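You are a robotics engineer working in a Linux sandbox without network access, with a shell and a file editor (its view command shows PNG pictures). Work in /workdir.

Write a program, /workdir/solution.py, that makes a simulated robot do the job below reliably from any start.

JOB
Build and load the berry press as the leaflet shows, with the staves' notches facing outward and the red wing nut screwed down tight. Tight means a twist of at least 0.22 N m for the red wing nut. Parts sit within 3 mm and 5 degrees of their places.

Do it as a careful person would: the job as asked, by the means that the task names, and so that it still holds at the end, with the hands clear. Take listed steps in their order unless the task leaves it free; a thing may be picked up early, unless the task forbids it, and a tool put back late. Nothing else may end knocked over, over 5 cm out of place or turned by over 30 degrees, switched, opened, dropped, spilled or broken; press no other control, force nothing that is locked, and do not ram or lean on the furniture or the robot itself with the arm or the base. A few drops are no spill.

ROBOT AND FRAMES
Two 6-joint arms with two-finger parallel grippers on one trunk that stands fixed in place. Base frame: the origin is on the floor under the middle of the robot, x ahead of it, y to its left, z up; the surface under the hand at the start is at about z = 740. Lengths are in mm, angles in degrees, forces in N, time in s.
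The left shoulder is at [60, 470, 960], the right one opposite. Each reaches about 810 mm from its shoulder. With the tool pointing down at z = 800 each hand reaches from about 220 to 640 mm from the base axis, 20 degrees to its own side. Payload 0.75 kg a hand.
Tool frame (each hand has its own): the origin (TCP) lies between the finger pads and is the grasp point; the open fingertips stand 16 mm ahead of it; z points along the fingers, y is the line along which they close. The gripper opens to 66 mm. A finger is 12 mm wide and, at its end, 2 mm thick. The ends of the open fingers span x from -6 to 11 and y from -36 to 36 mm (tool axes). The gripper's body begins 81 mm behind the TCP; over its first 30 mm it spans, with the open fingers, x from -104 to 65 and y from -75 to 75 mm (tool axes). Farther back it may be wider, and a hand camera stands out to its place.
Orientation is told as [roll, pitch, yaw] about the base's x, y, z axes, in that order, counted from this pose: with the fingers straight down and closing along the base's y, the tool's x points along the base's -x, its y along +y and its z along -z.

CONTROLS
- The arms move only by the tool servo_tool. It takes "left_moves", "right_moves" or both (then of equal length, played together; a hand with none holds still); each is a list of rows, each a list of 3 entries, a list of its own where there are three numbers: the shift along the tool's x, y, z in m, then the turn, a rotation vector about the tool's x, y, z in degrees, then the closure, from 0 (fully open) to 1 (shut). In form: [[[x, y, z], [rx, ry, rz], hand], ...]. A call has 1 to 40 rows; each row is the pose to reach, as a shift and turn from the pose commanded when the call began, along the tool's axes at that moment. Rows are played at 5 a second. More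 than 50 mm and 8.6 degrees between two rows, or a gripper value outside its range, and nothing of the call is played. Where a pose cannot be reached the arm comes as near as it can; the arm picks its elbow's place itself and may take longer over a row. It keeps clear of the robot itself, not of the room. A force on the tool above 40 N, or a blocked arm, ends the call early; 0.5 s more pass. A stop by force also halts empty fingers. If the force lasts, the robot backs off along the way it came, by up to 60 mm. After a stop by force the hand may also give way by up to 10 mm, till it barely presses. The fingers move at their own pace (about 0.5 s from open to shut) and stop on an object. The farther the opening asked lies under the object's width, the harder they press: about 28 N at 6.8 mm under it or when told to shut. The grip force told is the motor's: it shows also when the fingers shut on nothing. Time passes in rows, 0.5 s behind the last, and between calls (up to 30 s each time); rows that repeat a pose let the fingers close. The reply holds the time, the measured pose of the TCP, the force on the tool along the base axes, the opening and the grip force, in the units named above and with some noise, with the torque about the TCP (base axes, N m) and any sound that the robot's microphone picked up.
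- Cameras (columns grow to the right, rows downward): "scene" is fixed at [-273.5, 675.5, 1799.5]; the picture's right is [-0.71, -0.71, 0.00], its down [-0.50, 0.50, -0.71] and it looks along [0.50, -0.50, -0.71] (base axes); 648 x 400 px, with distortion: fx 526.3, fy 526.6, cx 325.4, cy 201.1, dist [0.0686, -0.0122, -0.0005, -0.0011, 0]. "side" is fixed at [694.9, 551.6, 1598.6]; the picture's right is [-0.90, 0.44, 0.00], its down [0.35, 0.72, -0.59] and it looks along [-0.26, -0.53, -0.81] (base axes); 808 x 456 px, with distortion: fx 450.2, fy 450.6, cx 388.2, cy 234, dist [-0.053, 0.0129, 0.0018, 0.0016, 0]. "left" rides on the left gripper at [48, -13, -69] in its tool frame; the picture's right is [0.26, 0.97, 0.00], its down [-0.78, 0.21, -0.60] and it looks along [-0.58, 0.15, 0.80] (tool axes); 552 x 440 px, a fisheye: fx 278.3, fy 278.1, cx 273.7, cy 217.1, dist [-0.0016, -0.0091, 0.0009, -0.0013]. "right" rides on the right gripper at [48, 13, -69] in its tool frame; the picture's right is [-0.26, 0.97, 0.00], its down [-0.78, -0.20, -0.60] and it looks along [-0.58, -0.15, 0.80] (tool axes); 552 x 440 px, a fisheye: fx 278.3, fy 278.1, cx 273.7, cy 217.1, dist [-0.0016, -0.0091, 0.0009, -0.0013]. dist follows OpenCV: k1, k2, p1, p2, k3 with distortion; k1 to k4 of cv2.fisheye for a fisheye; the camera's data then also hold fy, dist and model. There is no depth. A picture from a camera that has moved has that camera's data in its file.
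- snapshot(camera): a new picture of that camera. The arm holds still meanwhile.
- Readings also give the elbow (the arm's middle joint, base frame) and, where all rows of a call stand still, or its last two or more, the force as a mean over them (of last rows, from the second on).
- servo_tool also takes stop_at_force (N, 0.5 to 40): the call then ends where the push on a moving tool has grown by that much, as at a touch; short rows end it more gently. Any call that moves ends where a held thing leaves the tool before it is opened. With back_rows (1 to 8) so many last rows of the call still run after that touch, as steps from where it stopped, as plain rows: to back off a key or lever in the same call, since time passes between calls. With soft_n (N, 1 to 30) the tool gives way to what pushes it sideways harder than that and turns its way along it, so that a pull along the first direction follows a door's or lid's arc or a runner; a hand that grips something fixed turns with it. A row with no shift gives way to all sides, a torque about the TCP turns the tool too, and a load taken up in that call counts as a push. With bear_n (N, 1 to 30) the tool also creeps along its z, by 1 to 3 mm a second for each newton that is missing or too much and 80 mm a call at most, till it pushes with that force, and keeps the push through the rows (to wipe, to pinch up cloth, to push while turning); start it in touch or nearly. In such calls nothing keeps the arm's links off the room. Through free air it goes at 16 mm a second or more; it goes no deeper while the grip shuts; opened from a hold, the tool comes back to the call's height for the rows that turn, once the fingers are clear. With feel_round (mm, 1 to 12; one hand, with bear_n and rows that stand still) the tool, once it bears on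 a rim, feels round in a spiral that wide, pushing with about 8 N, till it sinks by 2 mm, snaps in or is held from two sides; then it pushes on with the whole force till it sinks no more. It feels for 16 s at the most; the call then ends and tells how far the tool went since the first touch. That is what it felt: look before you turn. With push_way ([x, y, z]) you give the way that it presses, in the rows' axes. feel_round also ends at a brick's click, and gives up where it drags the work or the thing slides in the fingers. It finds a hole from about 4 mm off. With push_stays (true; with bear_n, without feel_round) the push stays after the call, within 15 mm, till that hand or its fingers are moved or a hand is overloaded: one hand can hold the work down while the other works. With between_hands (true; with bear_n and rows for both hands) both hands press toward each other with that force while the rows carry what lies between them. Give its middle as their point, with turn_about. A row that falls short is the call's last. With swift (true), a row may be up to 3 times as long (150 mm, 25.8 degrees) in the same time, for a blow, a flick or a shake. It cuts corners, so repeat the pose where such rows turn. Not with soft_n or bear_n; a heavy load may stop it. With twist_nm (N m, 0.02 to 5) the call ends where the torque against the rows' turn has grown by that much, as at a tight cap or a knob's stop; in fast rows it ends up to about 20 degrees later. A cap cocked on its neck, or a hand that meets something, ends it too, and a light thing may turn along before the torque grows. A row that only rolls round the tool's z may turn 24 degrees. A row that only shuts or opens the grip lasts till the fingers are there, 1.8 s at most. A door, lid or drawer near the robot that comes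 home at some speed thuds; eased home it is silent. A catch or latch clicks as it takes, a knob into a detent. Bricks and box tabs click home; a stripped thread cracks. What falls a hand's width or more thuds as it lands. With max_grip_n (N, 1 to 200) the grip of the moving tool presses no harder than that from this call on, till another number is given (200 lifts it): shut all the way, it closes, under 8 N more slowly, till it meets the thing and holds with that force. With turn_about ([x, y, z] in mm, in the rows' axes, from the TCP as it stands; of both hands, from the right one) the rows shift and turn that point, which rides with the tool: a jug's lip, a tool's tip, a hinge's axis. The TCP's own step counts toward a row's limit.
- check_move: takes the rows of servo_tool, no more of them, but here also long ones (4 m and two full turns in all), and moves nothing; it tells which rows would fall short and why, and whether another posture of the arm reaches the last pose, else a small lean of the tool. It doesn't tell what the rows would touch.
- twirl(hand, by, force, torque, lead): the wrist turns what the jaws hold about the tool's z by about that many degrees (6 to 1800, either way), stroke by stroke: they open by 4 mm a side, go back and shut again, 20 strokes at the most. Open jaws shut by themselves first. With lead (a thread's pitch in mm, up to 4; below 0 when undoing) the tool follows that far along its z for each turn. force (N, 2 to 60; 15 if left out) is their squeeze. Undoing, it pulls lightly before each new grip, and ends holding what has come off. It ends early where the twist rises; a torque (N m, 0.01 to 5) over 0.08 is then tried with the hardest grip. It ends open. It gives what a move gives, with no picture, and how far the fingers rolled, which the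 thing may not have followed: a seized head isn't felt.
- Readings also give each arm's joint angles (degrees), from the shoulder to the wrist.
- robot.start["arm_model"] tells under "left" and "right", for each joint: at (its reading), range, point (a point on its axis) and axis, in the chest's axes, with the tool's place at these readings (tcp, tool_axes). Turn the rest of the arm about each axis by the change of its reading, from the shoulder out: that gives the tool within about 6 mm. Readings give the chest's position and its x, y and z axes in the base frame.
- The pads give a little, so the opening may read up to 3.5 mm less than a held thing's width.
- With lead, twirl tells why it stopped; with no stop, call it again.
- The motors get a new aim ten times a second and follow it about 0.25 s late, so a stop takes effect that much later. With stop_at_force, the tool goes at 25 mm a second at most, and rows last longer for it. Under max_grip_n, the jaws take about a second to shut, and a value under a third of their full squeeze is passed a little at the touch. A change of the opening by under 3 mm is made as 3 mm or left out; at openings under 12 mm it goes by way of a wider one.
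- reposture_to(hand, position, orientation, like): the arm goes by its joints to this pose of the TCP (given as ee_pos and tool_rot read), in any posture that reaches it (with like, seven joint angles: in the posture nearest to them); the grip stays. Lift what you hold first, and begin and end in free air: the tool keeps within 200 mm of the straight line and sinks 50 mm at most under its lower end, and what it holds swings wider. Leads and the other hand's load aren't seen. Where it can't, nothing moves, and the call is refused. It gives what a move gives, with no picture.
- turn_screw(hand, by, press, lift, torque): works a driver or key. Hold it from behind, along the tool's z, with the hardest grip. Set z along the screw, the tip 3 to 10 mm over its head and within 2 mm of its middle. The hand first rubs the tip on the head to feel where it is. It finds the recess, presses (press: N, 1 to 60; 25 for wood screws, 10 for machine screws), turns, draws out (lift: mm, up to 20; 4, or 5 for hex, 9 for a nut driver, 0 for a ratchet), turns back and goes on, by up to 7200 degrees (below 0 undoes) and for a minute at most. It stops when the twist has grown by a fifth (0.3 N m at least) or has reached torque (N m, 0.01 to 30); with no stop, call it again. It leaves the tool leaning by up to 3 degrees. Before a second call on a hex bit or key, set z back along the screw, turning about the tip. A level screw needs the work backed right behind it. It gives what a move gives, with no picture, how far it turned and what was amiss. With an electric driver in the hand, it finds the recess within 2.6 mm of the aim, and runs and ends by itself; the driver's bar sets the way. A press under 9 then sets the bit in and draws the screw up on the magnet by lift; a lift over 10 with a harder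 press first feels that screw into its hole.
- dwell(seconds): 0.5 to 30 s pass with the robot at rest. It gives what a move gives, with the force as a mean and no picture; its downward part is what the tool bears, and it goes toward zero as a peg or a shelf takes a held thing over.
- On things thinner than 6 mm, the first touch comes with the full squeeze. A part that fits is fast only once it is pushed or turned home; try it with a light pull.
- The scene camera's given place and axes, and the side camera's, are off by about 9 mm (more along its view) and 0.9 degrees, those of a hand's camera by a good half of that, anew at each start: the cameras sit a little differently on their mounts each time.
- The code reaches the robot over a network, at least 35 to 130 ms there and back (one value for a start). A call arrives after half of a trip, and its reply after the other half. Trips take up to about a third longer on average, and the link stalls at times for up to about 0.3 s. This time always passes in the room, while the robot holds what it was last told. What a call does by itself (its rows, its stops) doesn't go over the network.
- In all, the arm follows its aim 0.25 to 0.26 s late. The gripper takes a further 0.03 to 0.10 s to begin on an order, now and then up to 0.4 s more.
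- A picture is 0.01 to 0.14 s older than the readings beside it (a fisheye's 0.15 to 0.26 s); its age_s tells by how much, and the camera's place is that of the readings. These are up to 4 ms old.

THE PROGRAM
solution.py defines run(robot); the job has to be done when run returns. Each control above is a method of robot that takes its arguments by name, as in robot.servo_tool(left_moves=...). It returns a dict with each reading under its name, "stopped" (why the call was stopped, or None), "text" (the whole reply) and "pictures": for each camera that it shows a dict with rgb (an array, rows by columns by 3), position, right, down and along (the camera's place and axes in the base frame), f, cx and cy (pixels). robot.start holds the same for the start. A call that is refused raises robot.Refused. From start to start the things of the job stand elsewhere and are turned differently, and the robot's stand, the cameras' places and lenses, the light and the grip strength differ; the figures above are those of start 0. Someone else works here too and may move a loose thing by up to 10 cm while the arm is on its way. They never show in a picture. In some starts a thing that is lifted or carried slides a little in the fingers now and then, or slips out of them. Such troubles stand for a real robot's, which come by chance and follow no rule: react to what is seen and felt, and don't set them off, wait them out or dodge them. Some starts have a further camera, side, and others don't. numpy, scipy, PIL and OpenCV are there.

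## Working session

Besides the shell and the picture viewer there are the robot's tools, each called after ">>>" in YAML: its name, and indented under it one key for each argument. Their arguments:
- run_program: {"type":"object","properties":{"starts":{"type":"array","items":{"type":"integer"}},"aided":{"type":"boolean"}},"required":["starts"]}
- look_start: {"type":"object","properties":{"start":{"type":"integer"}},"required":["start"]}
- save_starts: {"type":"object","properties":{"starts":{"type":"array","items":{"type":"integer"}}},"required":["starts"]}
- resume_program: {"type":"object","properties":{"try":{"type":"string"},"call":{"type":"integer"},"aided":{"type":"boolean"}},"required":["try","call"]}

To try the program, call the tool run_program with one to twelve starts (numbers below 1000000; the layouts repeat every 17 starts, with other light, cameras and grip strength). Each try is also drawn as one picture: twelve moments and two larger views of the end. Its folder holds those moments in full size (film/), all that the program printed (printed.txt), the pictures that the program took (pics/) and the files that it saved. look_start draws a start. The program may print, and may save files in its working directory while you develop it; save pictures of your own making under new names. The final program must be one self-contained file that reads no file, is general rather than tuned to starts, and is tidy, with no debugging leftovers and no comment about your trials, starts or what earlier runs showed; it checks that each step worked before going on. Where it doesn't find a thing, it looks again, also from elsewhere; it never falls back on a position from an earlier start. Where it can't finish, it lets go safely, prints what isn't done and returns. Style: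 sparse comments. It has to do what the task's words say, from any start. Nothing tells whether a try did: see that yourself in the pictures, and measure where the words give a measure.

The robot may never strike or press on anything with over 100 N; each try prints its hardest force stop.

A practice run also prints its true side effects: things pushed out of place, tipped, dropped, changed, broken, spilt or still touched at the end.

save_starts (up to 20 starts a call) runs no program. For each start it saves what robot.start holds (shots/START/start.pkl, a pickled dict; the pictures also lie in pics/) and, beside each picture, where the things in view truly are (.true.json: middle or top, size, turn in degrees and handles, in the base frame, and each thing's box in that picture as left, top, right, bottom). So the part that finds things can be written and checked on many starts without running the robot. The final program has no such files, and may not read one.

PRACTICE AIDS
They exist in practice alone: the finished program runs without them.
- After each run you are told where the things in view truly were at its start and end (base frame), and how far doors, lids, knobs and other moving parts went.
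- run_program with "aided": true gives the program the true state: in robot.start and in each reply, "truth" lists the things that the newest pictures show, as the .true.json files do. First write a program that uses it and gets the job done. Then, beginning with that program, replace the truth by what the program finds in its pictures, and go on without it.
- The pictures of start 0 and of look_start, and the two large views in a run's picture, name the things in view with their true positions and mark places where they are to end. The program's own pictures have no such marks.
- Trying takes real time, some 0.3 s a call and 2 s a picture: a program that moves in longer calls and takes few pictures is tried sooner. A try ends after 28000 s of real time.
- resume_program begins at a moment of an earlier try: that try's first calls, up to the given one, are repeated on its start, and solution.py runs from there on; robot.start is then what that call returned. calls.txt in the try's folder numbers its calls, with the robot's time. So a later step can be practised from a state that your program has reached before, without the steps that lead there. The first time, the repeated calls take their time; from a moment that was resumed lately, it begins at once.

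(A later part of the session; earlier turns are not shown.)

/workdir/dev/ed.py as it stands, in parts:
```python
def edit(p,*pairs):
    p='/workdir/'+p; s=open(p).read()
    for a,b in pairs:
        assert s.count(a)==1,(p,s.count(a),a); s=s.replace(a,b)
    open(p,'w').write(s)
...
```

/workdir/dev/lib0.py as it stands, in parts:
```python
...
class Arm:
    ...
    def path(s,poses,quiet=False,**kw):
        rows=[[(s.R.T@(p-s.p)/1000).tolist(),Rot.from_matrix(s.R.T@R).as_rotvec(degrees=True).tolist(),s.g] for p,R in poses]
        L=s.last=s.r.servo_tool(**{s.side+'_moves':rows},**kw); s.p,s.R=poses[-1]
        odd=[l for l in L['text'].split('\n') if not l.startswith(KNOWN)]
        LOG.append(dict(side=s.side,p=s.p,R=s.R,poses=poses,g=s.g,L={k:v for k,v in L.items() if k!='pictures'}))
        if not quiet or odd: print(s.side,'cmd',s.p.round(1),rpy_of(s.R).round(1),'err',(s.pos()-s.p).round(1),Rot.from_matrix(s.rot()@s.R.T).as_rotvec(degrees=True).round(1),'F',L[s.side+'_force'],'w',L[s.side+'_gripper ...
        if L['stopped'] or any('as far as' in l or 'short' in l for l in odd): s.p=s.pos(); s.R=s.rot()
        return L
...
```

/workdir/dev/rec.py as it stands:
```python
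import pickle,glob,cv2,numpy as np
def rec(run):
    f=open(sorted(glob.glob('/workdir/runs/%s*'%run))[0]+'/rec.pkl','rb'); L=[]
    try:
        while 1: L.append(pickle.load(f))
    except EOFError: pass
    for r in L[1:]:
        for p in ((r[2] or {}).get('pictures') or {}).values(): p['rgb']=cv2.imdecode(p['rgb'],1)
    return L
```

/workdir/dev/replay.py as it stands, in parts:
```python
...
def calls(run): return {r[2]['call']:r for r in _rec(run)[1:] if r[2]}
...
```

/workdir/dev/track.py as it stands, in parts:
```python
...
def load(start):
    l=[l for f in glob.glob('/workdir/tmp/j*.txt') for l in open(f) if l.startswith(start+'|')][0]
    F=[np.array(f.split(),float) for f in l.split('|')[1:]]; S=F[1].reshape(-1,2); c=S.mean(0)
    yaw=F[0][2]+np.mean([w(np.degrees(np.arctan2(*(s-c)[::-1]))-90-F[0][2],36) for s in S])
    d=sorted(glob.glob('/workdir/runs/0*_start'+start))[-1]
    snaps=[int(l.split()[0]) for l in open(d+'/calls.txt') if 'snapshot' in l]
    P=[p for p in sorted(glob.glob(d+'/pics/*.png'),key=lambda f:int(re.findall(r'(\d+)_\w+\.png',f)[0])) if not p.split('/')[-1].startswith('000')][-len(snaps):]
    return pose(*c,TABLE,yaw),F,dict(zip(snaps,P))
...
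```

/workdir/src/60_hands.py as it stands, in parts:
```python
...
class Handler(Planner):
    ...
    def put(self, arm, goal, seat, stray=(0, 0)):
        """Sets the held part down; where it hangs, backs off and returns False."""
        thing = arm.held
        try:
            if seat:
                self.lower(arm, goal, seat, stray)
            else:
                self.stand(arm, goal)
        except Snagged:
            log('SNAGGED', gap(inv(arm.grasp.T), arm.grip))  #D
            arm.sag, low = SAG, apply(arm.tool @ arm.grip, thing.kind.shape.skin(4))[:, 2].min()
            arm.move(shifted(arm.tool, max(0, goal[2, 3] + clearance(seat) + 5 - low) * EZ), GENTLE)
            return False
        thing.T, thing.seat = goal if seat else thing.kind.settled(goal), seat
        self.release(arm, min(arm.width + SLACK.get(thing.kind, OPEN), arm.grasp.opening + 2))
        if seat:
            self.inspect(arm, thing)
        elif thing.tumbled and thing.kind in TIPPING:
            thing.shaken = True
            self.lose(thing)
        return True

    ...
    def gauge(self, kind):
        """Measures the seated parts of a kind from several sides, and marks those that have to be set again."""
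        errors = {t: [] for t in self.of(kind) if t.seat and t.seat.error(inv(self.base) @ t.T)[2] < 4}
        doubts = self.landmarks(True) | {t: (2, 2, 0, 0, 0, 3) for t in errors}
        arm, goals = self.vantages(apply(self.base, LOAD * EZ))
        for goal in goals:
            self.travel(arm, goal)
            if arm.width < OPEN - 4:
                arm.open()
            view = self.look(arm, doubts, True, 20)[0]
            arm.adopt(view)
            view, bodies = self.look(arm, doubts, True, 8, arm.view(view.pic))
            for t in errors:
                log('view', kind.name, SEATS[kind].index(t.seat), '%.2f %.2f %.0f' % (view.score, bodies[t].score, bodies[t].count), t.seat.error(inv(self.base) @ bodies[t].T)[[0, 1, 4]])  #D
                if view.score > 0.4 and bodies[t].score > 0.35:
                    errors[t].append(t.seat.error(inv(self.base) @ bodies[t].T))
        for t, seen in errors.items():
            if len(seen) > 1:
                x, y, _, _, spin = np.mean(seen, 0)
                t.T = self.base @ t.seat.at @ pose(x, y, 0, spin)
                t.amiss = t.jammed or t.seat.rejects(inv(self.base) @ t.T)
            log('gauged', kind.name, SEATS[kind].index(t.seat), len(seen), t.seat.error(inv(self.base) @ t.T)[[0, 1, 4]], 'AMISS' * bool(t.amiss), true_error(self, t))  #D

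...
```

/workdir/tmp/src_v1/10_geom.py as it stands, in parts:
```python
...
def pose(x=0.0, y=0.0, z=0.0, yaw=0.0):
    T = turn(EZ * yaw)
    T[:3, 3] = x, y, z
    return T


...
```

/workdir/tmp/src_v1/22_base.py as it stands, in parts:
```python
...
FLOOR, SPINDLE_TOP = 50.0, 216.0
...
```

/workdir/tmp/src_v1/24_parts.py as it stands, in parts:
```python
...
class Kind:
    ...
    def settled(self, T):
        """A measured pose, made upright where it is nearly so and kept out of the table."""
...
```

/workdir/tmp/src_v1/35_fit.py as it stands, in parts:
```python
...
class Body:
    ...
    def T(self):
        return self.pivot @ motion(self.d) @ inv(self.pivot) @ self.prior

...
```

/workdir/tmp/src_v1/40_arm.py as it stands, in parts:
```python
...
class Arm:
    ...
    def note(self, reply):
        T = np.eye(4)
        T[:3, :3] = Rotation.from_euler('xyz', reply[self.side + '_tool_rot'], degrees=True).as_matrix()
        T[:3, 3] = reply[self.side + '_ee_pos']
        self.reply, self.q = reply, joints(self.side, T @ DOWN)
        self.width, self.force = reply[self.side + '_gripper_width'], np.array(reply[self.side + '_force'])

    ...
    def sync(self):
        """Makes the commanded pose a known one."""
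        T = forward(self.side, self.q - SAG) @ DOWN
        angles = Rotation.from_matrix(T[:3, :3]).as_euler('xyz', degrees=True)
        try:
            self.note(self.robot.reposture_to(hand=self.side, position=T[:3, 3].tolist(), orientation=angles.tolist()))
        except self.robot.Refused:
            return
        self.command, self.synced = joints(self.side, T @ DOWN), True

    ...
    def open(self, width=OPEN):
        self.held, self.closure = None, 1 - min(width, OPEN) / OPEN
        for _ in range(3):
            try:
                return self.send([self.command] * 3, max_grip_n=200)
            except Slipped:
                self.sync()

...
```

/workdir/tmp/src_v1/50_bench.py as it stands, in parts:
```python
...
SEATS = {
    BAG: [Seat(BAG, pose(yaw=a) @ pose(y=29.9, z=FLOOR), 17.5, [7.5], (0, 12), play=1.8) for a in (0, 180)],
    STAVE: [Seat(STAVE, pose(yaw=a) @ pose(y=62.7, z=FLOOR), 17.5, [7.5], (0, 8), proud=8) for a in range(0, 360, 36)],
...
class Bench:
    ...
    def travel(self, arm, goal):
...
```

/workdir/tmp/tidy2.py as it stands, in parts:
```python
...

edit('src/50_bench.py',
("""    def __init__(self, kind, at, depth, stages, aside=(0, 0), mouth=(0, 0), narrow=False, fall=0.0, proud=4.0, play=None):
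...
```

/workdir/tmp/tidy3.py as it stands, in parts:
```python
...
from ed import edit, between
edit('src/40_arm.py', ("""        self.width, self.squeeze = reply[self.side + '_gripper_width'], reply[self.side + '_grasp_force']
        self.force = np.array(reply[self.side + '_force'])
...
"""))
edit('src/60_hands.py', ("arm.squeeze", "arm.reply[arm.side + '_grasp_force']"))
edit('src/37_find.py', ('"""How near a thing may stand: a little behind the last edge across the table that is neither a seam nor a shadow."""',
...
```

```bash
cd /workdir; grep -h gauged runs/040_start2{19,26,27}/log.txt | cut -c1-140 | head -90
```

```text
[93 179] gauged pulp bag 0 5 [ 0.3 -1.4  0.2]  TRUE [ 1.4 -2.   0. ] yaw -1.4 tilt 0 base [-3.1 -4. ]
[141 251] gauged pulp bag 1 5 [-1.  -2.6 -2.6] AMISS TRUE [-0.8 -3.5  0. ] yaw -3.4 tilt 0 base [-3.1 -4. ]
[141 251] gauged pulp bag 0 5 [ 0.3 -1.2  0.3]  TRUE [ 1.4 -2.   0. ] yaw -1.4 tilt 0 base [-3.1 -4. ]
[176 297] gauged pulp bag 1 5 [-2.8 -0.2  0.5] AMISS TRUE [-3.1 -0.7  0. ] yaw -0.4 tilt 0 base [-3.1 -4. ]
[176 297] gauged pulp bag 0 5 [ 0.3 -1.2  0.5]  TRUE [ 1.4 -2.   0. ] yaw -1.4 tilt 0 base [-3.1 -4. ]
[206 338] gauged pulp bag 1 5 [-2.7 -0.4  0. ] AMISS TRUE [-3.1 -0.7  0. ] yaw -0.4 tilt 0 base [-3.1 -4. ]
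[206 338] gauged pulp bag 0 5 [ 0.3 -1.2  0.5]  TRUE [ 1.4 -2.   0. ] yaw -1.4 tilt 0 base [-3.1 -4. ]
[240 383] gauged pulp bag 1 5 [-1.8  0.3  0.2]  TRUE [-2.2  0.4  0. ] yaw -0.4 tilt 0 base [-3.1 -4. ]
[240 383] gauged pulp bag 0 5 [ 0.1 -1.2  0.6]  TRUE [ 1.4 -2.   0. ] yaw -1.4 tilt 0 base [-3.1 -4. ]
[505 822] gauged hoop 0 5 [-1.  -0.5 -0.3]  TRUE [-0.8 -0.4  0. ] yaw -1.4 tilt 0 base [-3.1 -4. ]
[578 954] gauged half board 0 5 [-0.7 -0.3  0.5]  TRUE [0.4 0.3 0. ] yaw -0.4 tilt 0 base [-3.1 -4. ]
[646 1058] gauged half board 1 5 [ 0.5 -1.1 -3.1]  
[646 1058] gauged half board 0 5 [-0.8  2.1 -0. ] AMISS TRUE [0.2 2.3 0. ] yaw -1.4 tilt 0 base [-3.1 -4. ]
[675 1103] gauged half board 1 5 [ 0.6 -0.3 -2. ]  
[675 1103] gauged half board 0 5 [-0.3 -0.6  0.3]  TRUE [ 0.5 -0.7  0. ] yaw -0.4 tilt 0 base [-3.1 -4. ]
[686 1127] gauged hoop 0 5 [-1.  -0.5 -0.3]  TRUE [-0.8 -0.4  0. ] yaw -1.4 tilt 0 base [-3.1 -4. ]
[723 1187] gauged block 0 5 [1.  0.1 0.3]  
[760 1255] gauged block 0 5 [ 1.1  0.3 -0.3]  
[760 1255] gauged block 1 5 [ 0.2 -0.4  0.4]  TRUE [-1.  -0.4  0.3] yaw -0.4 tilt 0 base [-3.1 -4. ]
[78 148] gauged pulp bag 0 5 [-0.6  0.2  1. ]  TRUE [ 0.7 -1.2  0. ] yaw -0.4 tilt 0 base [-3.8 -2.2]
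[120 216] gauged pulp bag 1 5 [-0.9  0.3 -0.2]  TRUE [-0.4  0.5  0. ] yaw -1.4 tilt 0 base [-3.8 -2.2]
[120 216] gauged pulp bag 0 5 [-0.5  0.7  0.8]  TRUE [ 0.7 -1.2  0. ] yaw -0.4 tilt 0 base [-3.8 -2.2]
[399 676] gauged hoop 0 5 [-0.9 -0.6  0.2]  TRUE [-0.5 -0.4  0. ] yaw -0.4 tilt 0 base [-3.8 -2.2]
[464 788] gauged half board 0 5 [0.  1.2 0.8]  
[529 899] gauged half board 0 5 [0.1 1.2 0.7]  
[529 899] gauged half board 1 5 [ 0.1 -1.3  0.3]  TRUE [-0.1 -1.1  0. ] yaw -0.4 tilt 0 base [-3.8 -2.2]
[540 923] gauged hoop 0 5 [-0.9 -0.8  0. ]  TRUE [-0.5 -0.4  0. ] yaw -0.4 tilt 0 base [-3.8 -2.2]
[584 1000] gauged block 0 5 [-1.4 -0.6  0.4]  
[647 1114] gauged block 1 5 [ 0.4  0.7 -0.6]  TRUE [-0.5  0.9  0.3] yaw -0.4 tilt 0 base [-3.8 -2.2]
[647 1114] gauged block 0 5 [-1.7 -0.6  0.2] AMISS 
[688 1174] gauged block 1 5 [-0.1  0.6 -0.1]  TRUE [-0.5  0.9  0.3] yaw -0.4 tilt 0 base [-3.8 -2.2]
[688 1174] gauged block 0 5 [-1.7  1.7  0.2] AMISS 
[715 1219] gauged block 1 5 [-0.   0.5  0.6]  TRUE [-0.5  0.9  0.3] yaw -0.4 tilt 0 base [-3.8 -2.2]
[715 1219] gauged block 0 5 [ 0.5  0.5 -0.6]  
[98 196] gauged pulp bag 0 5 [ 2.4  0.1 -0.1] AMISS TRUE [ 1.2 -0.4  0. ] yaw 0.7 tilt 0 base [-8.   1.3]
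[136 253] gauged pulp bag 0 5 [-0.6 -0.3 -0.3]  TRUE [-1.7 -1.2  0. ] yaw -0.3 tilt 0 base [-8.   1.3]
[169 313] gauged pulp bag 0 5 [-0.7 -0.  -0.2]  TRUE [-1.7 -1.2  0. ] yaw -0.3 tilt 0 base [-8.   1.3]
[169 313] gauged pulp bag 1 5 [-0.5 -0.   0.5]  TRUE [ 0.  -0.6  0. ] yaw 0.7 tilt 0 base [-8.   1.3]
[487 853] gauged hoop 0 5 [-0.4 -0.5  0.2]  TRUE [-0.4 -0.2  0. ] yaw 0.7 tilt 0 base [-8.   1.3]
[559 973] gauged half board 0 5 [-0.1  0.6  0.3]  TRUE [-0.5  0.5  0. ] yaw 0.7 tilt 0 base [-8.   1.3]
[650 1110] gauged half board 0 5 [-0.2  0.5  0.6]  TRUE [-0.5  0.5  0. ] yaw 0.7 tilt 0 base [-8.   1.3]
[650 1110] gauged half board 1 5 [ 0.5 -0.5 -0.3]  
[661 1135] gauged hoop 0 5 [-0.3 -0.4  0.2]  TRUE [-0.4 -0.2  0. ] yaw 0.7 tilt 0 base [-8.   1.3]
[697 1202] gauged block 0 5 [-0.2 -0.2  0.2]  TRUE [-0.6  0.7  0.3] yaw 0.7 tilt 0 base [-8.   1.3]
[741 1283] gauged block 0 5 [-0.3 -0.1  0.3]  TRUE [-0.6  0.7  0.3] yaw 0.7 tilt 0 base [-8.   1.3]
[741 1283] gauged block 1 5 [ 1.4 -0.9  0.8]  
```

```bash
cd /workdir; cp -r src tmp/src_v2pre; python3 - <<'E'
import sys; sys.path.insert(0,'dev')
from ed import *
edit('src/40_arm.py',
('''        angles = Rotation.from_matrix(T[:3, :3]).as_euler('xyz', degrees=True)
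        try:
            self.note(self.robot.reposture_to(hand=self.side, position=T[:3, 3].tolist(), orientation=angles.tolist()))
''','''        angles = Rotation.from_matrix(T[:3, :3]).as_euler('xyz', degrees=True)
        try:
            self.note(self.robot.reposture_to(hand=self.side, position=T[:3, 3].tolist(), orientation=angles.tolist(),
                                              like=list(self.reply[self.side + '_joint angles'])))
'''))
edit('src/50_bench.py',
('pose(y=29.9, z=FLOOR)','pose(y=30.2, z=FLOOR)'),
('''            self.travel(arm, goal)
        self.busy = None

    def sweep''','''            self.travel(arm, goal)
        self.busy, arm.synced = None, False  # a stop of the other arm resets this one's command too

    def sweep'''))
edit('src/60_hands.py',
('''        thing.T, thing.seat = goal if seat else thing.kind.settled(goal), seat
''','''        thing.T, thing.seat, thing.amiss = goal if seat else thing.kind.settled(goal), seat, bool(seat)
'''))
E
python3 -c "
import pickle; s=pickle.load(open('/workdir/shots/0/start.pkl','rb')); print([ (k,type(v)) for k,v in s.items() if 'joint' in k], s['left_joint angles'])"; grep -n "amiss" src/*.py | grep -v '#D' | cut -c1-170; python3 build.py; cat dev/harness.py | head -70
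```

```text
[('left_joint angles', <class 'list'>), ('right_joint angles', <class 'list'>)] [51.8, 15.5, 0.0, 74.5, 0.0, 91.0, 51.6]
src/45_plan.py:85:        self.amiss = self.jammed = self.shaken = False
src/50_bench.py:207:        shaken, thing.shaken, thing.seat, thing.amiss = thing.shaken, True, None, False
src/60_hands.py:37:        if thing.amiss and not thing.seat.play and not thing.seat.rejects(inv(self.base) @ thing.T):
src/60_hands.py:39:            thing.amiss = False
src/60_hands.py:61:        thing.seat, thing.amiss, thing.jammed = None, False, False
src/60_hands.py:197:        thing.T, thing.seat, thing.amiss = goal if seat else thing.kind.settled(goal), seat, bool(seat)
src/60_hands.py:269:                t.amiss = t.jammed or t.seat.rejects(inv(self.base) @ t.T) or bodies[t].score < 0.3
src/60_hands.py:271:        if thing.kind is STAVE and not thing.amiss:
src/60_hands.py:274:            thing.amiss = thing.jammed = True
src/60_hands.py:298:                t.amiss = t.jammed or t.seat.rejects(inv(self.base) @ t.T)
src/60_hands.py:328:                thing.amiss = True
src/70_job.py:113:            done = [t.seat for t in self.of(kind) if t.seat and (not t.amiss or resets[t.seat] > 3)]
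src/70_job.py:214:        good = [t.seat for t in self.things if not t.amiss]
2684 lines


# ---------------------------------------------------------------- dev harness
import pickle as _pk, time as _time, os as _os, traceback as _tb, sys as _sys
np.set_printoptions(precision=1, suppress=True, linewidth=200)
RESUME = None
_S = dict(calls=0, pics=0, t0=_time.time(), log=None, rec=None, clock=0, shows=0)
def log(*a):
    if _S['log'] is None: _S['log'] = open('log.txt', 'w')
    print('[%d %.0f]' % (_S['calls'], _S['clock']), *['%.2f' % x if isinstance(x, (float, np.floating)) else x for x in a], file=_S['log'], flush=True)
def show(view, bodies):
    _os.makedirs('ov', exist_ok=True); B = list(bodies.values()); th = solids(view, B)
    a = (255 * (view.pic['rgb'][:, :, ::-1] / 255.) ** .7).astype(np.uint8); a = cv2.resize(a, None, fx=2, fy=2, interpolation=cv2.INTER_CUBIC)
    for b in B:
        for s, at in b.parts if b.seen else ():
            t = Trace(view, s, b.placed(view) @ at, th)
            for u, r in zip(t.uv, t.rim): cv2.circle(a, tuple((((u + .5) * 2 - .5) * 16).astype(int).tolist()), 14, (0, 255, 255) if b.held else (0, 0, 255) if r else (255, 0, 255), -1, cv2.LINE_AA, 4)
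    _S['shows'] += 1; cv2.imwrite('ov/%03d_%d.jpg' % (_S['calls'], _S['shows']), a[::-1, ::-1], [1, 85])
class _Pk(_pk.Pickler):
    def persistent_id(s, o):
        if isinstance(o, _Rec): return ('robot',)
        if isinstance(o, Kind): return ('kind', [k for k, v in globals().items() if v is o][0])
        if isinstance(o, Grasp): return ('grasp', *[(list(GRASPS).index(k), w.index(o)) for k, v in GRASPS.items() for w in [v + RIGHTING.get(k, [])] if o in w][0])
        if isinstance(o, Seat): return ('seat', list(SEATS).index(o.kind), SEATS[o.kind].index(o))
    def reducer_override(s, o):
        if type(o) in (Arm, Thing): return (dict, (), None, None, iter([('__cls', type(o).__name__)] + list(o.__dict__.items())))
        return NotImplemented
def true_error(b, t):
    tr = _S.get('truth') or []; tr = tr.get('things', tr) if isinstance(tr, dict) else tr
    base = [x for x in tr if x['name'] == 'press base']; p = apply(t.T, t.kind.middle)
    c = [x for x in tr if x['name'].split()[-1] == t.kind.name.split()[-1] and norm(x['centre'] - p) < 14]
    if not c or not t.seat: return ''
    B = pose(*base[0]['centre'][:2], TABLE, yaw_of(b.base)) @ pose(y=8.4) if base else b.base
    S = B @ t.seat.at; d = apply(inv(S), c[0]['centre'])
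    return 'TRUE%s %s yaw %.1f tilt %s base %s' % ('' if base else '?', d[:3] - [0, 0, t.kind.middle[2]], wrap(c[0]['yaw'] - yaw_of(S), 180), c[0]['tilt'], (B - b.base)[:2, 3])
def true_pose(kind, T):
    tr = _S.get('truth') or []; tr = tr.get('things', tr) if isinstance(tr, dict) else tr; p = apply(T, kind.middle)
    c = sorted([x for x in tr if x['name'].split()[-1] == kind.name.split()[-1]], key=lambda x: norm(x['centre'] - p))
    return 'TRUE %s tilt %s' % (p - c[0]['centre'], c[0]['tilt']) if c else ''
def mark(b, name):
    _os.makedirs('ck', exist_ok=True); log('MARK', name, 'real %.0f' % (_time.time() - _S['t0']))
    _keep(b)
def _keep(b):
    try: _os.makedirs('ck', exist_ok=True); _Pk(open('ck/%d.pkl' % _S['calls'], 'wb')).dump(b.__dict__)
    except Exception as e: log('NOKEEP', e)
def revive(b):
    _S['b'] = b
    if not RESUME: return b
    class U(_pk.Unpickler):
        def persistent_load(s, p): return b.arms['left'].robot if p[0] == 'robot' else globals()[p[1]] if p[0] == 'kind' else (lambda k: GRASPS[k] + RIGHTING.get(k, []))(list(GRASPS)[p[1]])[p[2]] if p[0] == 'grasp' else SEATS[list(SEATS)[p[1]]][p[2]]
    memo = {}
    def back(o):
        if id(o) in memo: return memo[id(o)]
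        if isinstance(o, dict) and '__cls' in o:
            x = memo[id(o)] = object.__new__(globals()[o['__cls']]); x.__dict__.update({k: back(v) if k != 'reply' else v for k, v in o.items() if k != '__cls'}); return x
        if isinstance(o, Counter): return o
        if isinstance(o, dict): return {k: back(v) for k, v in o.items()}
        return [back(v) for v in o] if isinstance(o, list) else o
    d = U(open(RESUME, 'rb')).load(); b.__dict__.update(back(d)); _S['calls'] = int(RESUME.split('/')[-1][:-4]); return b
class _Rec:
    def __init__(s, r): s.r, s.start, s.Refused = r, r.start, r.Refused; s.f = open('rec.pkl', 'wb'); _pk.dump({k: v for k, v in r.start.items() if k != 'pictures'}, s.f)
    def __getattr__(s, name):
        def call(**kw):
            try: out = getattr(s.r, name)(**kw)
            except s.Refused as e: log('REFUSED', name, e); _pk.dump((name, kw, None), s.f); raise
            _S['calls'] += 1; _S['clock'] = out.get('clock', _S['clock'])
            keep = dict(out); _S['truth'] = out.get('truth', _S.get('truth'))
            if out.get('pictures'): keep['pictures'] = {k: dict(p, rgb=cv2.imencode('.png', p['rgb'])[1]) for k, p in out['pictures'].items()}
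            keep['call'] = _S['calls']; _pk.dump((name, kw, keep), s.f); s.f.flush()
            if name == 'snapshot' and _S.get('b'): _keep(_S['b'])
```

>>> run_program:
  starts: [223,229,230,231,232,233,234,235]
  aided: true

```text
start 223: the program ran to its end; ended at 1602 s after 981 calls; force stops 0; side effects: none; picture: runs/041_start223/film.png
truly, at the start (base frame, mm): press base middle [453.0, 164.0, 848.0], turned -84.0 degrees; oak stave middle [494.0, 549.0, 795.0], turned -91.0 degrees; oak stave middle [493.0, 505.0, 795.0], turned -91.0 degrees; oak stave middle [492.0, 461.0, 795.0], turned -91.0 degrees; oak stave middle [491.0, 417.0, 795.0], turned -91.0 degrees; oak stave middle [490.0, 373.0, 795.0], turned -91.0 degrees; oak stave middle [554.0, 548.0, 795.0], turned -91.0 degrees; oak stave middle [553.0, 504.0, 795.0], turned -91.0 degrees; oak stave middle [552.0, 460.0, 795.0], turned -91.0 degrees; oak stave middle [551.0, 416.0, 795.0], turned -91.0 degrees; oak stave middle [550.0, 372.0, 795.0], turned -91.0 degrees; green hoop middle [336.0, 445.0, 748.0], turned -89.0 degrees; pulp bag middle [336.0, -64.0, 775.0], turned -104.0 degrees; half board middle [371.0, -217.0, 760.0], turned -83.0 degrees; press block middle [484.0, 3.0, 758.0], turned 132.0 degrees; pulp bag middle [268.0, -47.0, 775.0], turned 76.0 degrees
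truly, at the end (base frame, mm): press base middle [439.0, 173.0, 848.0], turned -83.0 degrees; oak stave middle [474.0, 117.0, 837.0], turned 25.0 degrees; oak stave middle [493.0, 217.0, 837.0], turned 133.0 degrees; oak stave middle [421.0, 232.0, 837.0], turned -155.0 degrees; oak stave middle [402.0, 132.0, 837.0], turned -47.0 degrees; oak stave middle [503.0, 144.0, 837.0], turned 61.0 degrees; oak stave middle [510.0, 182.0, 837.0], turned 97.0 degrees; oak stave middle [460.0, 237.0, 837.0], turned 170.0 degrees; oak stave middle [393.0, 205.0, 837.0], turned -119.0 degrees; oak stave middle [386.0, 166.0, 837.0], turned -83.0 degrees; oak stave middle [436.0, 113.0, 837.0], turned -11.0 degrees; green hoop middle [449.0, 174.0, 875.0], turned -82.0 degrees; pulp bag middle [477.0, 178.0, 821.0], turned -83.0 degrees; half board middle [475.0, 179.0, 872.0], turned -82.0 degrees; press block middle [451.0, 150.0, 884.0], turned 96.0 degrees; pulp bag middle [418.0, 171.0, 821.0], turned 98.0 degrees
The press is built and screwed down.

start 229: the program ran to its end; ended at 1566 s after 929 calls; force stops 0; side effects: none; picture: runs/041_start229/film.png
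truly, at the start (base frame, mm): press base middle [456.0, 134.0, 848.0], turned -88.0 degrees; oak stave middle [557.0, 459.0, 795.0], turned -95.0 degrees; oak stave middle [554.0, 415.0, 795.0], turned -95.0 degrees; oak stave middle [550.0, 371.0, 795.0], turned -95.0 degrees; oak stave middle [547.0, 327.0, 795.0], turned -95.0 degrees; oak stave middle [543.0, 284.0, 795.0], turned -95.0 degrees; oak stave middle [617.0, 454.0, 795.0], turned -95.0 degrees; oak stave middle [614.0, 410.0, 795.0], turned -95.0 degrees; oak stave middle [610.0, 366.0, 795.0], turned -95.0 degrees; oak stave middle [607.0, 323.0, 795.0], turned -95.0 degrees; oak stave middle [603.0, 279.0, 795.0], turned -95.0 degrees; green hoop middle [415.0, 388.0, 748.0], turned -87.0 degrees; pulp bag middle [421.0, -117.0, 775.0], turned -87.0 degrees; half board middle [359.0, -314.0, 760.0], turned -92.0 degrees; press block middle [594.0, -76.0, 758.0], turned 89.0 degrees; pulp bag middle [351.0, -121.0, 775.0], turned 93.0 degrees
truly, at the end (base frame, mm): press base middle [432.0, 154.0, 848.0], turned -87.0 degrees; oak stave middle [503.0, 157.0, 837.0], turned 93.0 degrees; oak stave middle [490.0, 193.0, 837.0], turned 129.0 degrees; oak stave middle [424.0, 93.0, 837.0], turned -15.0 degrees; oak stave middle [463.0, 96.0, 837.0], turned 21.0 degrees; oak stave middle [493.0, 120.0, 837.0], turned 57.0 degrees; oak stave middle [457.0, 215.0, 837.0], turned 165.0 degrees; oak stave middle [391.0, 114.0, 837.0], turned -51.0 degrees; oak stave middle [378.0, 151.0, 837.0], turned -87.0 degrees; oak stave middle [418.0, 213.0, 837.0], turned -159.0 degrees; oak stave middle [387.0, 188.0, 837.0], turned -123.0 degrees; green hoop middle [441.0, 154.0, 875.0], turned -88.0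 degrees; pulp bag middle [469.0, 156.0, 821.0], turned -87.0 degrees; half board middle [468.0, 155.0, 872.0], turned -87.0 degrees; press block middle [441.0, 128.0, 884.0], turned -88.0 degrees; pulp bag middle [411.0, 154.0, 821.0], turned 93.0 degrees
The press is built and screwed down.

start 230: the program ran to its end; ended at 1551 s after 921 calls; force stops 0; side effects: none; picture: runs/041_start230/film.png
truly, at the start (base frame, mm): press base middle [463.0, 122.0, 848.0], turned 97.0 degrees; oak stave middle [568.0, 492.0, 795.0], turned -116.0 degrees; oak stave middle [549.0, 453.0, 795.0], turned -116.0 degrees; oak stave middle [529.0, 413.0, 795.0], turned -116.0 degrees; oak stave middle [510.0, 374.0, 795.0], turned -116.0 degrees; oak stave middle [490.0, 334.0, 795.0], turned -116.0 degrees; oak stave middle [622.0, 466.0, 795.0], turned -116.0 degrees; oak stave middle [603.0, 426.0, 795.0], turned -116.0 degrees; oak stave middle [583.0, 387.0, 795.0], turned -116.0 degrees; oak stave middle [564.0, 347.0, 795.0], turned -116.0 degrees; oak stave middle [544.0, 308.0, 795.0], turned -116.0 degrees; green hoop middle [353.0, 364.0, 748.0], turned -83.0 degrees; pulp bag middle [374.0, -89.0, 775.0], turned -86.0 degrees; half board middle [286.0, -304.0, 760.0], turned -91.0 degrees; press block middle [461.0, -55.0, 758.0], turned -143.0 degrees; pulp bag middle [304.0, -94.0, 775.0], turned 94.0 degrees
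truly, at the end (base frame, mm): press base middle [436.0, 145.0, 848.0], turned 96.0 degrees; oak stave middle [455.0, 87.0, 838.0], turned 24.0 degrees; oak stave middle [491.0, 151.0, 837.0], turned 96.0 degrees; oak stave middle [475.0, 187.0, 837.0], turned 133.0 degrees; oak stave middle [441.0, 206.0, 837.0], turned 169.0 degrees; oak stave middle [483.0, 114.0, 837.0], turned 60.0 degrees; oak stave middle [373.0, 176.0, 837.0], turned -120.0 degrees; oak stave middle [402.0, 202.0, 837.0], turned -156.0 degrees; oak stave middle [366.0, 137.0, 837.0], turned -84.0 degrees; oak stave middle [382.0, 102.0, 837.0], turned -48.0 degrees; oak stave middle [415.0, 83.0, 837.0], turned -12.0 degrees; green hoop middle [428.0, 143.0, 875.0], turned -83.0 degrees; pulp bag middle [456.0, 148.0, 821.0], turned -83.0 degrees; half board middle [400.0, 141.0, 872.0], turned 96.0 degrees; press block middle [431.0, 119.0, 884.0], turned -84.0 degrees; pulp bag middle [398.0, 141.0, 821.0], turned 97.0 degrees
The press is built and screwed down.

start 231: the program ran to its end; ended at 1553 s after 926 calls; force stops 1, the hardest at 40 N; side effects: none; picture: runs/041_start231/film.png
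truly, at the start (base frame, mm): press base middle [415.0, -19.0, 848.0], turned -96.0 degrees; oak stave middle [541.0, 371.0, 795.0], turned -110.0 degrees; oak stave middle [526.0, 329.0, 795.0], turned -110.0 degrees; oak stave middle [511.0, 288.0, 795.0], turned -110.0 degrees; oak stave middle [497.0, 247.0, 795.0], turned -110.0 degrees; oak stave middle [482.0, 205.0, 795.0], turned -110.0 degrees; oak stave middle [598.0, 351.0, 795.0], turned -110.0 degrees; oak stave middle [583.0, 309.0, 795.0], turned -110.0 degrees; oak stave middle [568.0, 268.0, 795.0], turned -110.0 degrees; oak stave middle [553.0, 226.0, 795.0], turned -110.0 degrees; oak stave middle [538.0, 185.0, 795.0], turned -110.0 degrees; green hoop middle [361.0, 201.0, 748.0], turned -89.0 degrees; pulp bag middle [404.0, -219.0, 775.0], turned -92.0 degrees; half board middle [505.0, -501.0, 760.0], turned 159.0 degrees; press block middle [628.0, -226.0, 758.0], turned -2.0 degrees; pulp bag middle [334.0, -216.0, 775.0], turned 88.0 degrees
truly, at the end (base frame, mm): press base middle [347.0, 92.0, 848.0], turned -95.0 degrees; oak stave middle [403.0, 50.0, 837.0], turned 49.0 degrees; oak stave middle [418.0, 86.0, 837.0], turned 85.0 degrees; oak stave middle [409.0, 124.0, 837.0], turned 121.0 degrees; oak stave middle [330.0, 34.0, 837.0], turned -22.0 degrees; oak stave middle [369.0, 30.0, 837.0], turned 13.0 degrees; oak stave middle [341.0, 153.0, 837.0], turned -167.0 degrees; oak stave middle [293.0, 97.0, 837.0], turned -95.0 degrees; oak stave middle [300.0, 59.0, 837.0], turned -59.0 degrees; oak stave middle [380.0, 149.0, 837.0], turned 157.0 degrees; oak stave middle [308.0, 132.0, 837.0], turned -131.0 degrees; green hoop middle [354.0, 91.0, 875.0], turned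 84.0 degrees; pulp bag middle [325.0, 95.0, 821.0], turned 84.0 degrees; half board middle [327.0, 94.0, 872.0], turned 85.0 degrees; press block middle [354.0, 69.0, 884.0], turned 85.0 degrees; half board middle [383.0, 90.0, 872.0], turned -96.0 degrees
The press is built and screwed down.

start 232: the program ran to its end; ended at 1568 s after 932 calls; force stops 0; side effects: none; picture: runs/041_start232/film.png
truly, at the start (base frame, mm): press base middle [439.0, 118.0, 848.0], turned 96.0 degrees; oak stave middle [506.0, 475.0, 795.0], turned -77.0 degrees; oak stave middle [515.0, 432.0, 795.0], turned -77.0 degrees; oak stave middle [525.0, 389.0, 795.0], turned -77.0 degrees; oak stave middle [535.0, 346.0, 795.0], turned -77.0 degrees; oak stave middle [544.0, 303.0, 795.0], turned -77.0 degrees; oak stave middle [564.0, 488.0, 795.0], turned -77.0 degrees; oak stave middle [574.0, 445.0, 795.0], turned -77.0 degrees; oak stave middle [584.0, 402.0, 795.0], turned -77.0 degrees; oak stave middle [593.0, 359.0, 795.0], turned -77.0 degrees; oak stave middle [603.0, 316.0, 795.0], turned -77.0 degrees; green hoop middle [341.0, 383.0, 748.0], turned -88.0 degrees; pulp bag middle [430.0, -109.0, 775.0], turned -102.0 degrees; half board middle [320.0, -258.0, 760.0], turned -70.0 degrees; press block middle [649.0, 214.0, 758.0], turned -171.0 degrees; pulp bag middle [362.0, -95.0, 775.0], turned 78.0 degrees
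truly, at the end (base frame, mm): press base middle [426.0, 128.0, 848.0], turned 94.0 degrees; oak stave middle [481.0, 132.0, 837.0], turned 94.0 degrees; oak stave middle [433.0, 189.0, 837.0], turned 167.0 degrees; oak stave middle [370.0, 87.0, 837.0], turned -49.0 degrees; oak stave middle [404.0, 66.0, 837.0], turned -14.0 degrees; oak stave middle [471.0, 94.0, 837.0], turned 58.0 degrees; oak stave middle [442.0, 69.0, 837.0], turned 22.0 degrees; oak stave middle [466.0, 168.0, 837.0], turned 131.0 degrees; oak stave middle [394.0, 185.0, 837.0], turned -158.0 degrees; oak stave middle [356.0, 122.0, 837.0], turned -85.0 degrees; oak stave middle [365.0, 161.0, 837.0], turned -121.0 degrees; green hoop middle [418.0, 127.0, 875.0], turned -86.0 degrees; pulp bag middle [388.0, 125.0, 821.0], turned 95.0 degrees; half board middle [391.0, 125.0, 872.0], turned 94.0 degrees; press block middle [420.0, 102.0, 884.0], turned 94.0 degrees; pulp bag middle [448.0, 130.0, 821.0], turned -84.0 degrees
The press is built and screwed down.

start 233: the program ran to its end; ended at 1643 s after 928 calls; force stops 0; side effects: none; picture: runs/041_start233/film.png
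truly, at the start (base frame, mm): press base middle [397.0, 32.0, 848.0], turned -86.0 degrees; oak stave middle [498.0, 373.0, 795.0], turned -81.0 degrees; oak stave middle [505.0, 330.0, 795.0], turned -81.0 degrees; oak stave middle [511.0, 286.0, 795.0], turned -81.0 degrees; oak stave middle [518.0, 242.0, 795.0], turned -81.0 degrees; oak stave middle [525.0, 199.0, 795.0], turned -81.0 degrees; oak stave middle [558.0, 382.0, 795.0], turned -81.0 degrees; oak stave middle [564.0, 338.0, 795.0], turned -81.0 degrees; oak stave middle [571.0, 295.0, 795.0], turned -81.0 degrees; oak stave middle [577.0, 251.0, 795.0], turned -81.0 degrees; oak stave middle [584.0, 208.0, 795.0], turned -81.0 degrees; green hoop middle [337.0, 300.0, 748.0], turned -106.0 degrees; pulp bag middle [355.0, -167.0, 775.0], turned -91.0 degrees; half board middle [242.0, -337.0, 760.0], turned -81.0 degrees; press block middle [229.0, -29.0, 758.0], turned 172.0 degrees; pulp bag middle [285.0, -166.0, 775.0], turned 89.0 degrees
truly, at the end (base frame, mm): press base middle [349.0, 79.0, 848.0], turned -86.0 degrees; oak stave middle [420.0, 83.0, 837.0], turned 94.0 degrees; oak stave middle [295.0, 75.0, 837.0], turned -86.0 degrees; oak stave middle [342.0, 19.0, 837.0], turned -14.0 degrees; oak stave middle [411.0, 46.0, 837.0], turned 57.0 degrees; oak stave middle [310.0, 39.0, 837.0], turned -50.0 degrees; oak stave middle [381.0, 21.0, 837.0], turned 22.0 degrees; oak stave middle [406.0, 120.0, 837.0], turned 130.0 degrees; oak stave middle [373.0, 140.0, 837.0], turned 167.0 degrees; oak stave middle [304.0, 114.0, 837.0], turned -123.0 degrees; oak stave middle [334.0, 138.0, 837.0], turned -158.0 degrees; green hoop middle [358.0, 79.0, 875.0], turned -86.0 degrees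; pulp bag middle [327.0, 76.0, 821.0], turned 93.0 degrees; half board middle [329.0, 76.0, 872.0], turned 94.0 degrees; press block middle [360.0, 55.0, 884.0], turned -86.0 degrees; pulp bag middle [386.0, 80.0, 821.0], turned -86.0 degrees
The press is built and screwed down.

start 234: the program ran to its end; ended at 1515 s after 910 calls; force stops 0; side effects: none; picture: runs/041_start234/film.png
truly, at the start (base frame, mm): press base middle [554.0, 104.0, 848.0], turned -7.0 degrees; oak stave middle [488.0, 451.0, 795.0], turned -81.0 degrees; oak stave middle [495.0, 408.0, 795.0], turned -81.0 degrees; oak stave middle [502.0, 364.0, 795.0], turned -81.0 degrees; oak stave middle [509.0, 321.0, 795.0], turned -81.0 degrees; oak stave middle [516.0, 277.0, 795.0], turned -81.0 degrees; oak stave middle [547.0, 461.0, 795.0], turned -81.0 degrees; oak stave middle [554.0, 417.0, 795.0], turned -81.0 degrees; oak stave middle [561.0, 374.0, 795.0], turned -81.0 degrees; oak stave middle [568.0, 330.0, 795.0], turned -81.0 degrees; oak stave middle [575.0, 287.0, 795.0], turned -81.0 degrees; green hoop middle [345.0, 379.0, 748.0], turned -100.0 degrees; pulp bag middle [419.0, -144.0, 775.0], turned -109.0 degrees; half board middle [413.0, -291.0, 760.0], turned -10.0 degrees; press block middle [362.0, 94.0, 758.0], turned -40.0 degrees; pulp bag middle [353.0, -121.0, 775.0], turned 71.0 degrees
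truly, at the end (base frame, mm): press base middle [433.0, 147.0, 848.0], turned -1.0 degrees; oak stave middle [471.0, 205.0, 837.0], turned 143.0 degrees; oak stave middle [397.0, 207.0, 837.0], turned -145.0 degrees; oak stave middle [372.0, 137.0, 838.0], turned -74.0 degrees; oak stave middle [431.0, 92.0, 837.0], turned -1.0 degrees; oak stave middle [469.0, 103.0, 837.0], turned 35.0 degrees; oak stave middle [493.0, 173.0, 837.0], turned 107.0 degrees; oak stave middle [434.0, 218.0, 837.0], turned 179.0 degrees; oak stave middle [373.0, 176.0, 837.0], turned -108.0 degrees; oak stave middle [395.0, 105.0, 837.0], turned -37.0 degrees; oak stave middle [493.0, 134.0, 838.0], turned 71.0 degrees; green hoop middle [434.0, 155.0, 875.0], turned 179.0 degrees; pulp bag middle [431.0, 185.0, 821.0], turned 0.0 degrees; half board middle [433.0, 185.0, 872.0], turned -2.0 degrees; press block middle [455.0, 156.0, 884.0], turned -1.0 degrees; pulp bag middle [431.0, 126.0, 821.0], turned 179.0 degrees
The press is built and screwed down.

start 235: the program ran to its end; ended at 1668 s after 1033 calls; force stops 1, the hardest at 40 N; side effects: bp nut on the floor; picture: runs/041_start235/film.png
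truly, at the start (base frame, mm): press base middle [401.0, 84.0, 848.0], turned -88.0 degrees; oak stave middle [481.0, 442.0, 795.0], turned -82.0 degrees; oak stave middle [488.0, 399.0, 795.0], turned -82.0 degrees; oak stave middle [494.0, 355.0, 795.0], turned -82.0 degrees; oak stave middle [500.0, 311.0, 795.0], turned -82.0 degrees; oak stave middle [506.0, 268.0, 795.0], turned -82.0 degrees; oak stave middle [541.0, 450.0, 795.0], turned -82.0 degrees; oak stave middle [547.0, 407.0, 795.0], turned -82.0 degrees; oak stave middle [553.0, 363.0, 795.0], turned -82.0 degrees; oak stave middle [559.0, 320.0, 795.0], turned -82.0 degrees; oak stave middle [565.0, 276.0, 795.0], turned -82.0 degrees; green hoop middle [324.0, 322.0, 748.0], turned -78.0 degrees; pulp bag middle [363.0, -147.0, 775.0], turned -87.0 degrees; half board middle [402.0, -283.0, 760.0], turned -159.0 degrees; press block middle [569.0, -48.0, 758.0], turned -19.0 degrees; pulp bag middle [293.0, -151.0, 775.0], turned 93.0 degrees
truly, at the end (base frame, mm): press base middle [377.0, 106.0, 848.0], turned -87.0 degrees; oak stave middle [448.0, 109.0, 837.0], turned 93.0 degrees; oak stave middle [402.0, 167.0, 837.0], turned 165.0 degrees; oak stave middle [336.0, 67.0, 837.0], turned -51.0 degrees; oak stave middle [368.0, 46.0, 837.0], turned -15.0 degrees; oak stave middle [438.0, 72.0, 837.0], turned 57.0 degrees; oak stave middle [408.0, 48.0, 837.0], turned 21.0 degrees; oak stave middle [435.0, 146.0, 837.0], turned 128.0 degrees; oak stave middle [363.0, 165.0, 837.0], turned -160.0 degrees; oak stave middle [333.0, 141.0, 837.0], turned -123.0 degrees; oak stave middle [323.0, 103.0, 837.0], turned -87.0 degrees; green hoop middle [386.0, 107.0, 875.0], turned -87.0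 degrees; pulp bag middle [356.0, 105.0, 821.0], turned 93.0 degrees; half board middle [414.0, 107.0, 872.0], turned -87.0 degrees; press block middle [384.0, 132.0, 884.0], turned -88.0 degrees; pulp bag middle [415.0, 107.0, 821.0], turned -87.0 degrees
Stopped: the wing nut was not found again
Not done: seating the wing nut, tightening the wing nut
```

```bash
cd /workdir; python3 dev/dg.py 041 2>&1 | cut -c1-420; grep -n "plan wing nut" -A28 runs/041_start235/log.txt | cut -c1-200 | head -70
```

```text
start223 strokes 14 hoop:amiss@387 block:LOST-block@643 block:STOP(left)@652 block:DROP@652 block:LOST-block@656 block:amiss@711 :real2162@981 
start229 strokes 14 stave:regrip@319 hoop:amiss@373 :real2109@929 
start230 strokes 14 bag:amiss@118 bag:amiss@128 hoop:amiss@381 :real2033@921 
start231 strokes 13 :STOP(force)@77 bag:amiss@162 bag:amiss@174 hoop:amiss@435 block:amiss@634 block:amiss@695 :real2140@926 
start232 strokes 14 bag:LOST-bag@132 bag:RIGHT@148 hoop:amiss@447 :real2145@932 
start233 strokes 13 hoop:amiss@376 block:amiss@608 block:amiss@618 block:amiss@640 block:amiss@650 :real2256@928 
start234 strokes 14 :STOP(ow 9 (left hand): the arm was )@75 bag:amiss@160 hoop:amiss@400 :real2022@910 
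start235 strokes 0 bag:amiss@135 bag:amiss@153 bag:amiss@163 hoop:amiss@436 board:STOP(left)@497 board:DROP@497 board:LOST-board@501 block:amiss@711 block:amiss@723 block:amiss@743 block:amiss@753 block:amiss@828 nut:STOP(force)@908 nut:DROP@908 nut:LOST-nut@912 nut:RIGHT@934 nut:short@940 nut:recover@941 nut:RIGHT@944 nut:LOST-nut@954 nut:noroute@1014 :real2048@1033 
799:[892 1451] plan wing nut 0 cost 5.5 35 [19]
800-[892 1451] move right 0 lean 0 [ 564.2 -413.1  740. ] [245.4 -20.  740. ] False
801-[893 1456] arrived [-3.   1.1  2.9  0.2 -1.1 -0.2]
802-[895 1460] arrived [-4.8 -1.6 -6.  -0.1  0.5  0.3]
803-[896 1460] sight wing nut score 0.60 merit 0.54 [ 1.  -1.7 -0.  -0.   0.   0.1] [-0.6  0.6  1.5  0.5 -0.1 -0. ]
804-[897 1462] settled [-0.7 -0.5 -0.2 -0.2  0.3 -0.2]
805-[898 1464] settled [ 0.  -0.2  1.1 -0.1 -0.3  0.2]
806-[899 1465] gripped 33.50 33.20 32.00 [-0.   0.2 -1.2 -0.   0.2 -0.2]
807-[901 1473] arrived [-3.1  0.5  1.2 -0.  -0.   0.3]
808-[902 1473] grip 0.13 0.13 [ 0.  -0.  -0.   0.   0.2  0. ]
809-[907 1479] settled [-0.1 -1.6 -9.3  0.2  0.8  0.2]
810-[908 1481] STOPPED stopped in row 8 (right hand): the force on the tool passed its limit at 40 N (the readings are from after the stop); the commanded pose is now the measured one
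811-[908 1481] RECOVER wing nut held dropped [249.2 -17.7 778.8] 11.20
812-[912 1487] LOST wing nut [245.7 -17.7 740. ]
813-[913 1490] arrived [-0.4  2.4  3.4  0.7 -0.2 -0.1]
814-[914 1490] search (0.61, array([ 215.7, -140. ,  740. ,  112.2]))
815-[915 1492] arrived [ 0.1 -0.2  3.1  0.4 -0.4 -0. ]
816-[917 1495] arrived [-1.3  1.   0.4  0.1  0.  -0.3]
817-[918 1495] search (0.57, array([ 216.7, -139.2,  740. ,  112.7])) (0.44, array([ 217.4, -139. ,  740. ,  111. ]))
818-[919 1499] arrived [-0.3  0.7 -0.1  0.1 -0.1 -0. ]
819-[921 1502] arrived [-2.5  1.8  4.   0.7 -0.1 -0.2]
820-[923 1504] arrived [ 0.9  1.3  3.5  0.7 -0.5 -0.3]
821-[925 1506] arrived [ 0.8  1.1  0.4  0.2 -0.1 -0.3]
822-[927 1509] arrived [ 0.4  3.4  1.1  0.3 -0.  -0. ]
823-[928 1509]   fit 0.40 0.18 905.82 [ 216.8 -138.1  755.6] [ 0.  -0.4 -0.9] [0.2 0.2 0.5 0.4 0.6]
824-[928 1509]   fit 0.40 0.16 903.83 [ 217.7 -138.8  755.9] [-0.1  0.4 -0.9] [0.2 0.2 0.5 0.4 0.6]
825-[928 1509]   fit 0.33 0.14 947.70 [ 218.  -141.   758.2] [-0.2 -0.3  0.9] [0.3 0.2 0.4 0.4 0.4]
826-[928 1509]   fit 0.33 0.05 993.42 [ 216.9 -139.7  757.1] [0.1 0.2 1. ] [0.3 0.1 0.4 0.4 0.5]
827-[928 1509]   fit 0.27 0.08 795.01 [ 218.2 -137.2  758.8] [ 0.3  0.9 -0.4] [0.1 0.1 0.4 0.3 0.4]
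```

```bash
cd /workdir; tail -n +828 runs/041_start235/log.txt | grep -v "^\[[0-9 ]*\] arrived\|  fit" | cut -c1-220 | head -60; python3 - <<'E'
import sys; sys.path.insert(0,'dev')
from replay import *
C=calls('041_start235')
for c in range(899,912):
    r=C[c]; o=r[2]; print(c,r[0],len(r[1].get('right_moves',[])),o['right_ee_pos'],o['right_tool_rot'],o['right_force'],o['right_gripper_width'],[l for l in o['text'].split('\n') if 'sound' in l or 'heard' in l])
E
cat dev/fp3.py
```

```text
[928 1509] study wing nut [ 216.7 -139.2  740. ] 5 0.39 0.07 983.56 [ 217.5 -139.7  757.8] lean 1 
[934 1521] study wing nut [179.  -91.7 746. ] 3 0.49 0.31 557.49 [ 215.6 -137.9  752.2] lean 176 
[934 1521] RIGHT wing nut cost inf 0
[934 1521] DRAG FREE wing nut 5.21
[936 1532] sight wing nut score 0.60 merit 0.55 [-0.6  1.8 -1.8  8.2  1.2  0.6] [ 0.7  0.5  0.5  0.2 -0.3 -0. ]
[939 1536] settled [-0.5 -0.3 -0.5 -0.1  0.   0. ]
[940 1540] SHORT ["right hand out of reach, approached as far as the arm can: row 17 (row 17: the arm would meet the robot's body; short by 3.0 mm and 0.0 degrees)"]
[941 1541] RECOVER None   [ 198.5 -152.9  780. ] 0.00
[944 1545] RIGHT wing nut cost inf 0
[944 1545] DRAG FREE wing nut 5.65
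[946 1550] sight wing nut score 0.54 merit 0.44 [ 1.8  8.8 -1.5  5.7  0.1 -3. ] [ 3.9  0.7  0.4  0.1 -0.3 -0. ]
[949 1554] settled [-0.8 -0.   1.6  0.5  0.  -0.1]
[952 1561] SOUND ['heard: thud, thud']
[954 1565] LOST wing nut [ 207.3 -140.   762.5]
[956 1568] search
[960 1572] search
[962 1574] search
[976 1591] search
[990 1607] search
[1008 1628] search
[1014 1638] study wing nut [ 690.    22.  1076.8] 3 0.23 0.11 353.68 [711.2  21.1 778.8] lean 52 
[1014 1638] NO FREE ROUTE 2
[1032 1665] search
[1032 1665] Traceback (most recent call last):
  File "solution.py", line 2601, in run
    builder.build()
    ~~~~~~~~~~~~~^^
  File "solution.py", line 2570, in build
    self.persist(self.fill, seats)
    ~~~~~~~~~~~~^^^^^^^^^^^^^^^^^^
  File "solution.py", line 2559, in persist
    return step(*arguments)
  File "solution.py", line 2483, in fill
    self.advance(there or [t for t in self.of(kind) if t.seat not in seats[:seats.index(seat)]], seat)
    ~~~~~~~~~~~~^^^^^^^^^^^^^^^^^^^^^^^^^^^^^^^^^^^^^^^^^^^^^^^^^^^^^^^^^^^^^^^^^^^^^^^^^^^^^^^^^^^^^^
  File "solution.py", line 2469, in advance
    if move or not any(map(self.drag_free, stuck)):
                   ~~~^^^^^^^^^^^^^^^^^^^^^^^^^^^^
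  File "solution.py", line 2275, in drag_free
    self.lose(thing)
    ~~~~~~~~~^^^^^^^
  File "solution.py", line 1571, in lose
    self.find(thing)
    ~~~~~~~~~^^^^^^^
  File "solution.py", line 1614, in find
    raise Unfinished('the ' + kind.name + ' was not found again')
<run_path>.Unfinished: the wing nut was not found again

[1033 1668] END real 2048
899 servo_tool 3 [571.6, -408.3, 762.9] [4.2, -1.0, 9.6] [-7.7, -0.6, 3.7] 33.5 []
900 servo_tool 6 [574.4, -407.1, 782.5] [4.2, -1.1, 9.7] [2.1, -0.1, -6.7] 34.7 []
901 servo_tool 26 [242.2, -15.4, 783.7] [2.4, 4.2, -5.9] [-0.5, -1.1, 5.6] 11.2 []
"""fp3.py RUN cols size call0 call1 [every]: montage of a final run's pictures"""
import sys,glob,re
from PIL import Image, ImageDraw
d=glob.glob('/workdir/runs/'+sys.argv[1]+'*')[0]; cols,size,c0,c1=map(int,sys.argv[2:6]); ev=int(sys.argv[6]) if len(sys.argv)>6 else 1
L=[l.split() for l in open(d+'/calls.txt')]; snaps=[l for l in L if l[-1]=='snapshot']
P=[p for p in sorted(glob.glob(d+'/pics/*.png'),key=lambda f:int(re.findall(r'(\d+)_\w+\.png',f)[0])) if not p.split('/')[-1].startswith('000')][-len(snaps):]
ims=[]
for l,p in [(l,p) for l,p in zip(snaps,P) if c0<=int(l[0])<=c1][::ev]:
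    im=Image.open(p).convert('RGB').crop((86,0,466,380)).resize((size,size)); ImageDraw.Draw(im).text((4,4),f'{l[0]} {l[1]}s '+p.split('/')[-1][:-4],fill='cyan'); ims.append(im)
M=Image.new('RGB',(size*cols,size*-(-len(ims)//cols)))
for i,im in enumerate(ims): M.paste(im,(size*(i%cols),size*(i//cols)))
M.save('/workdir/tmp/a.png'); print(len(ims))Traceback (most recent call last):
  File "<stdin>", line 5, in <module>
KeyError: 'right_ee_pos'
```

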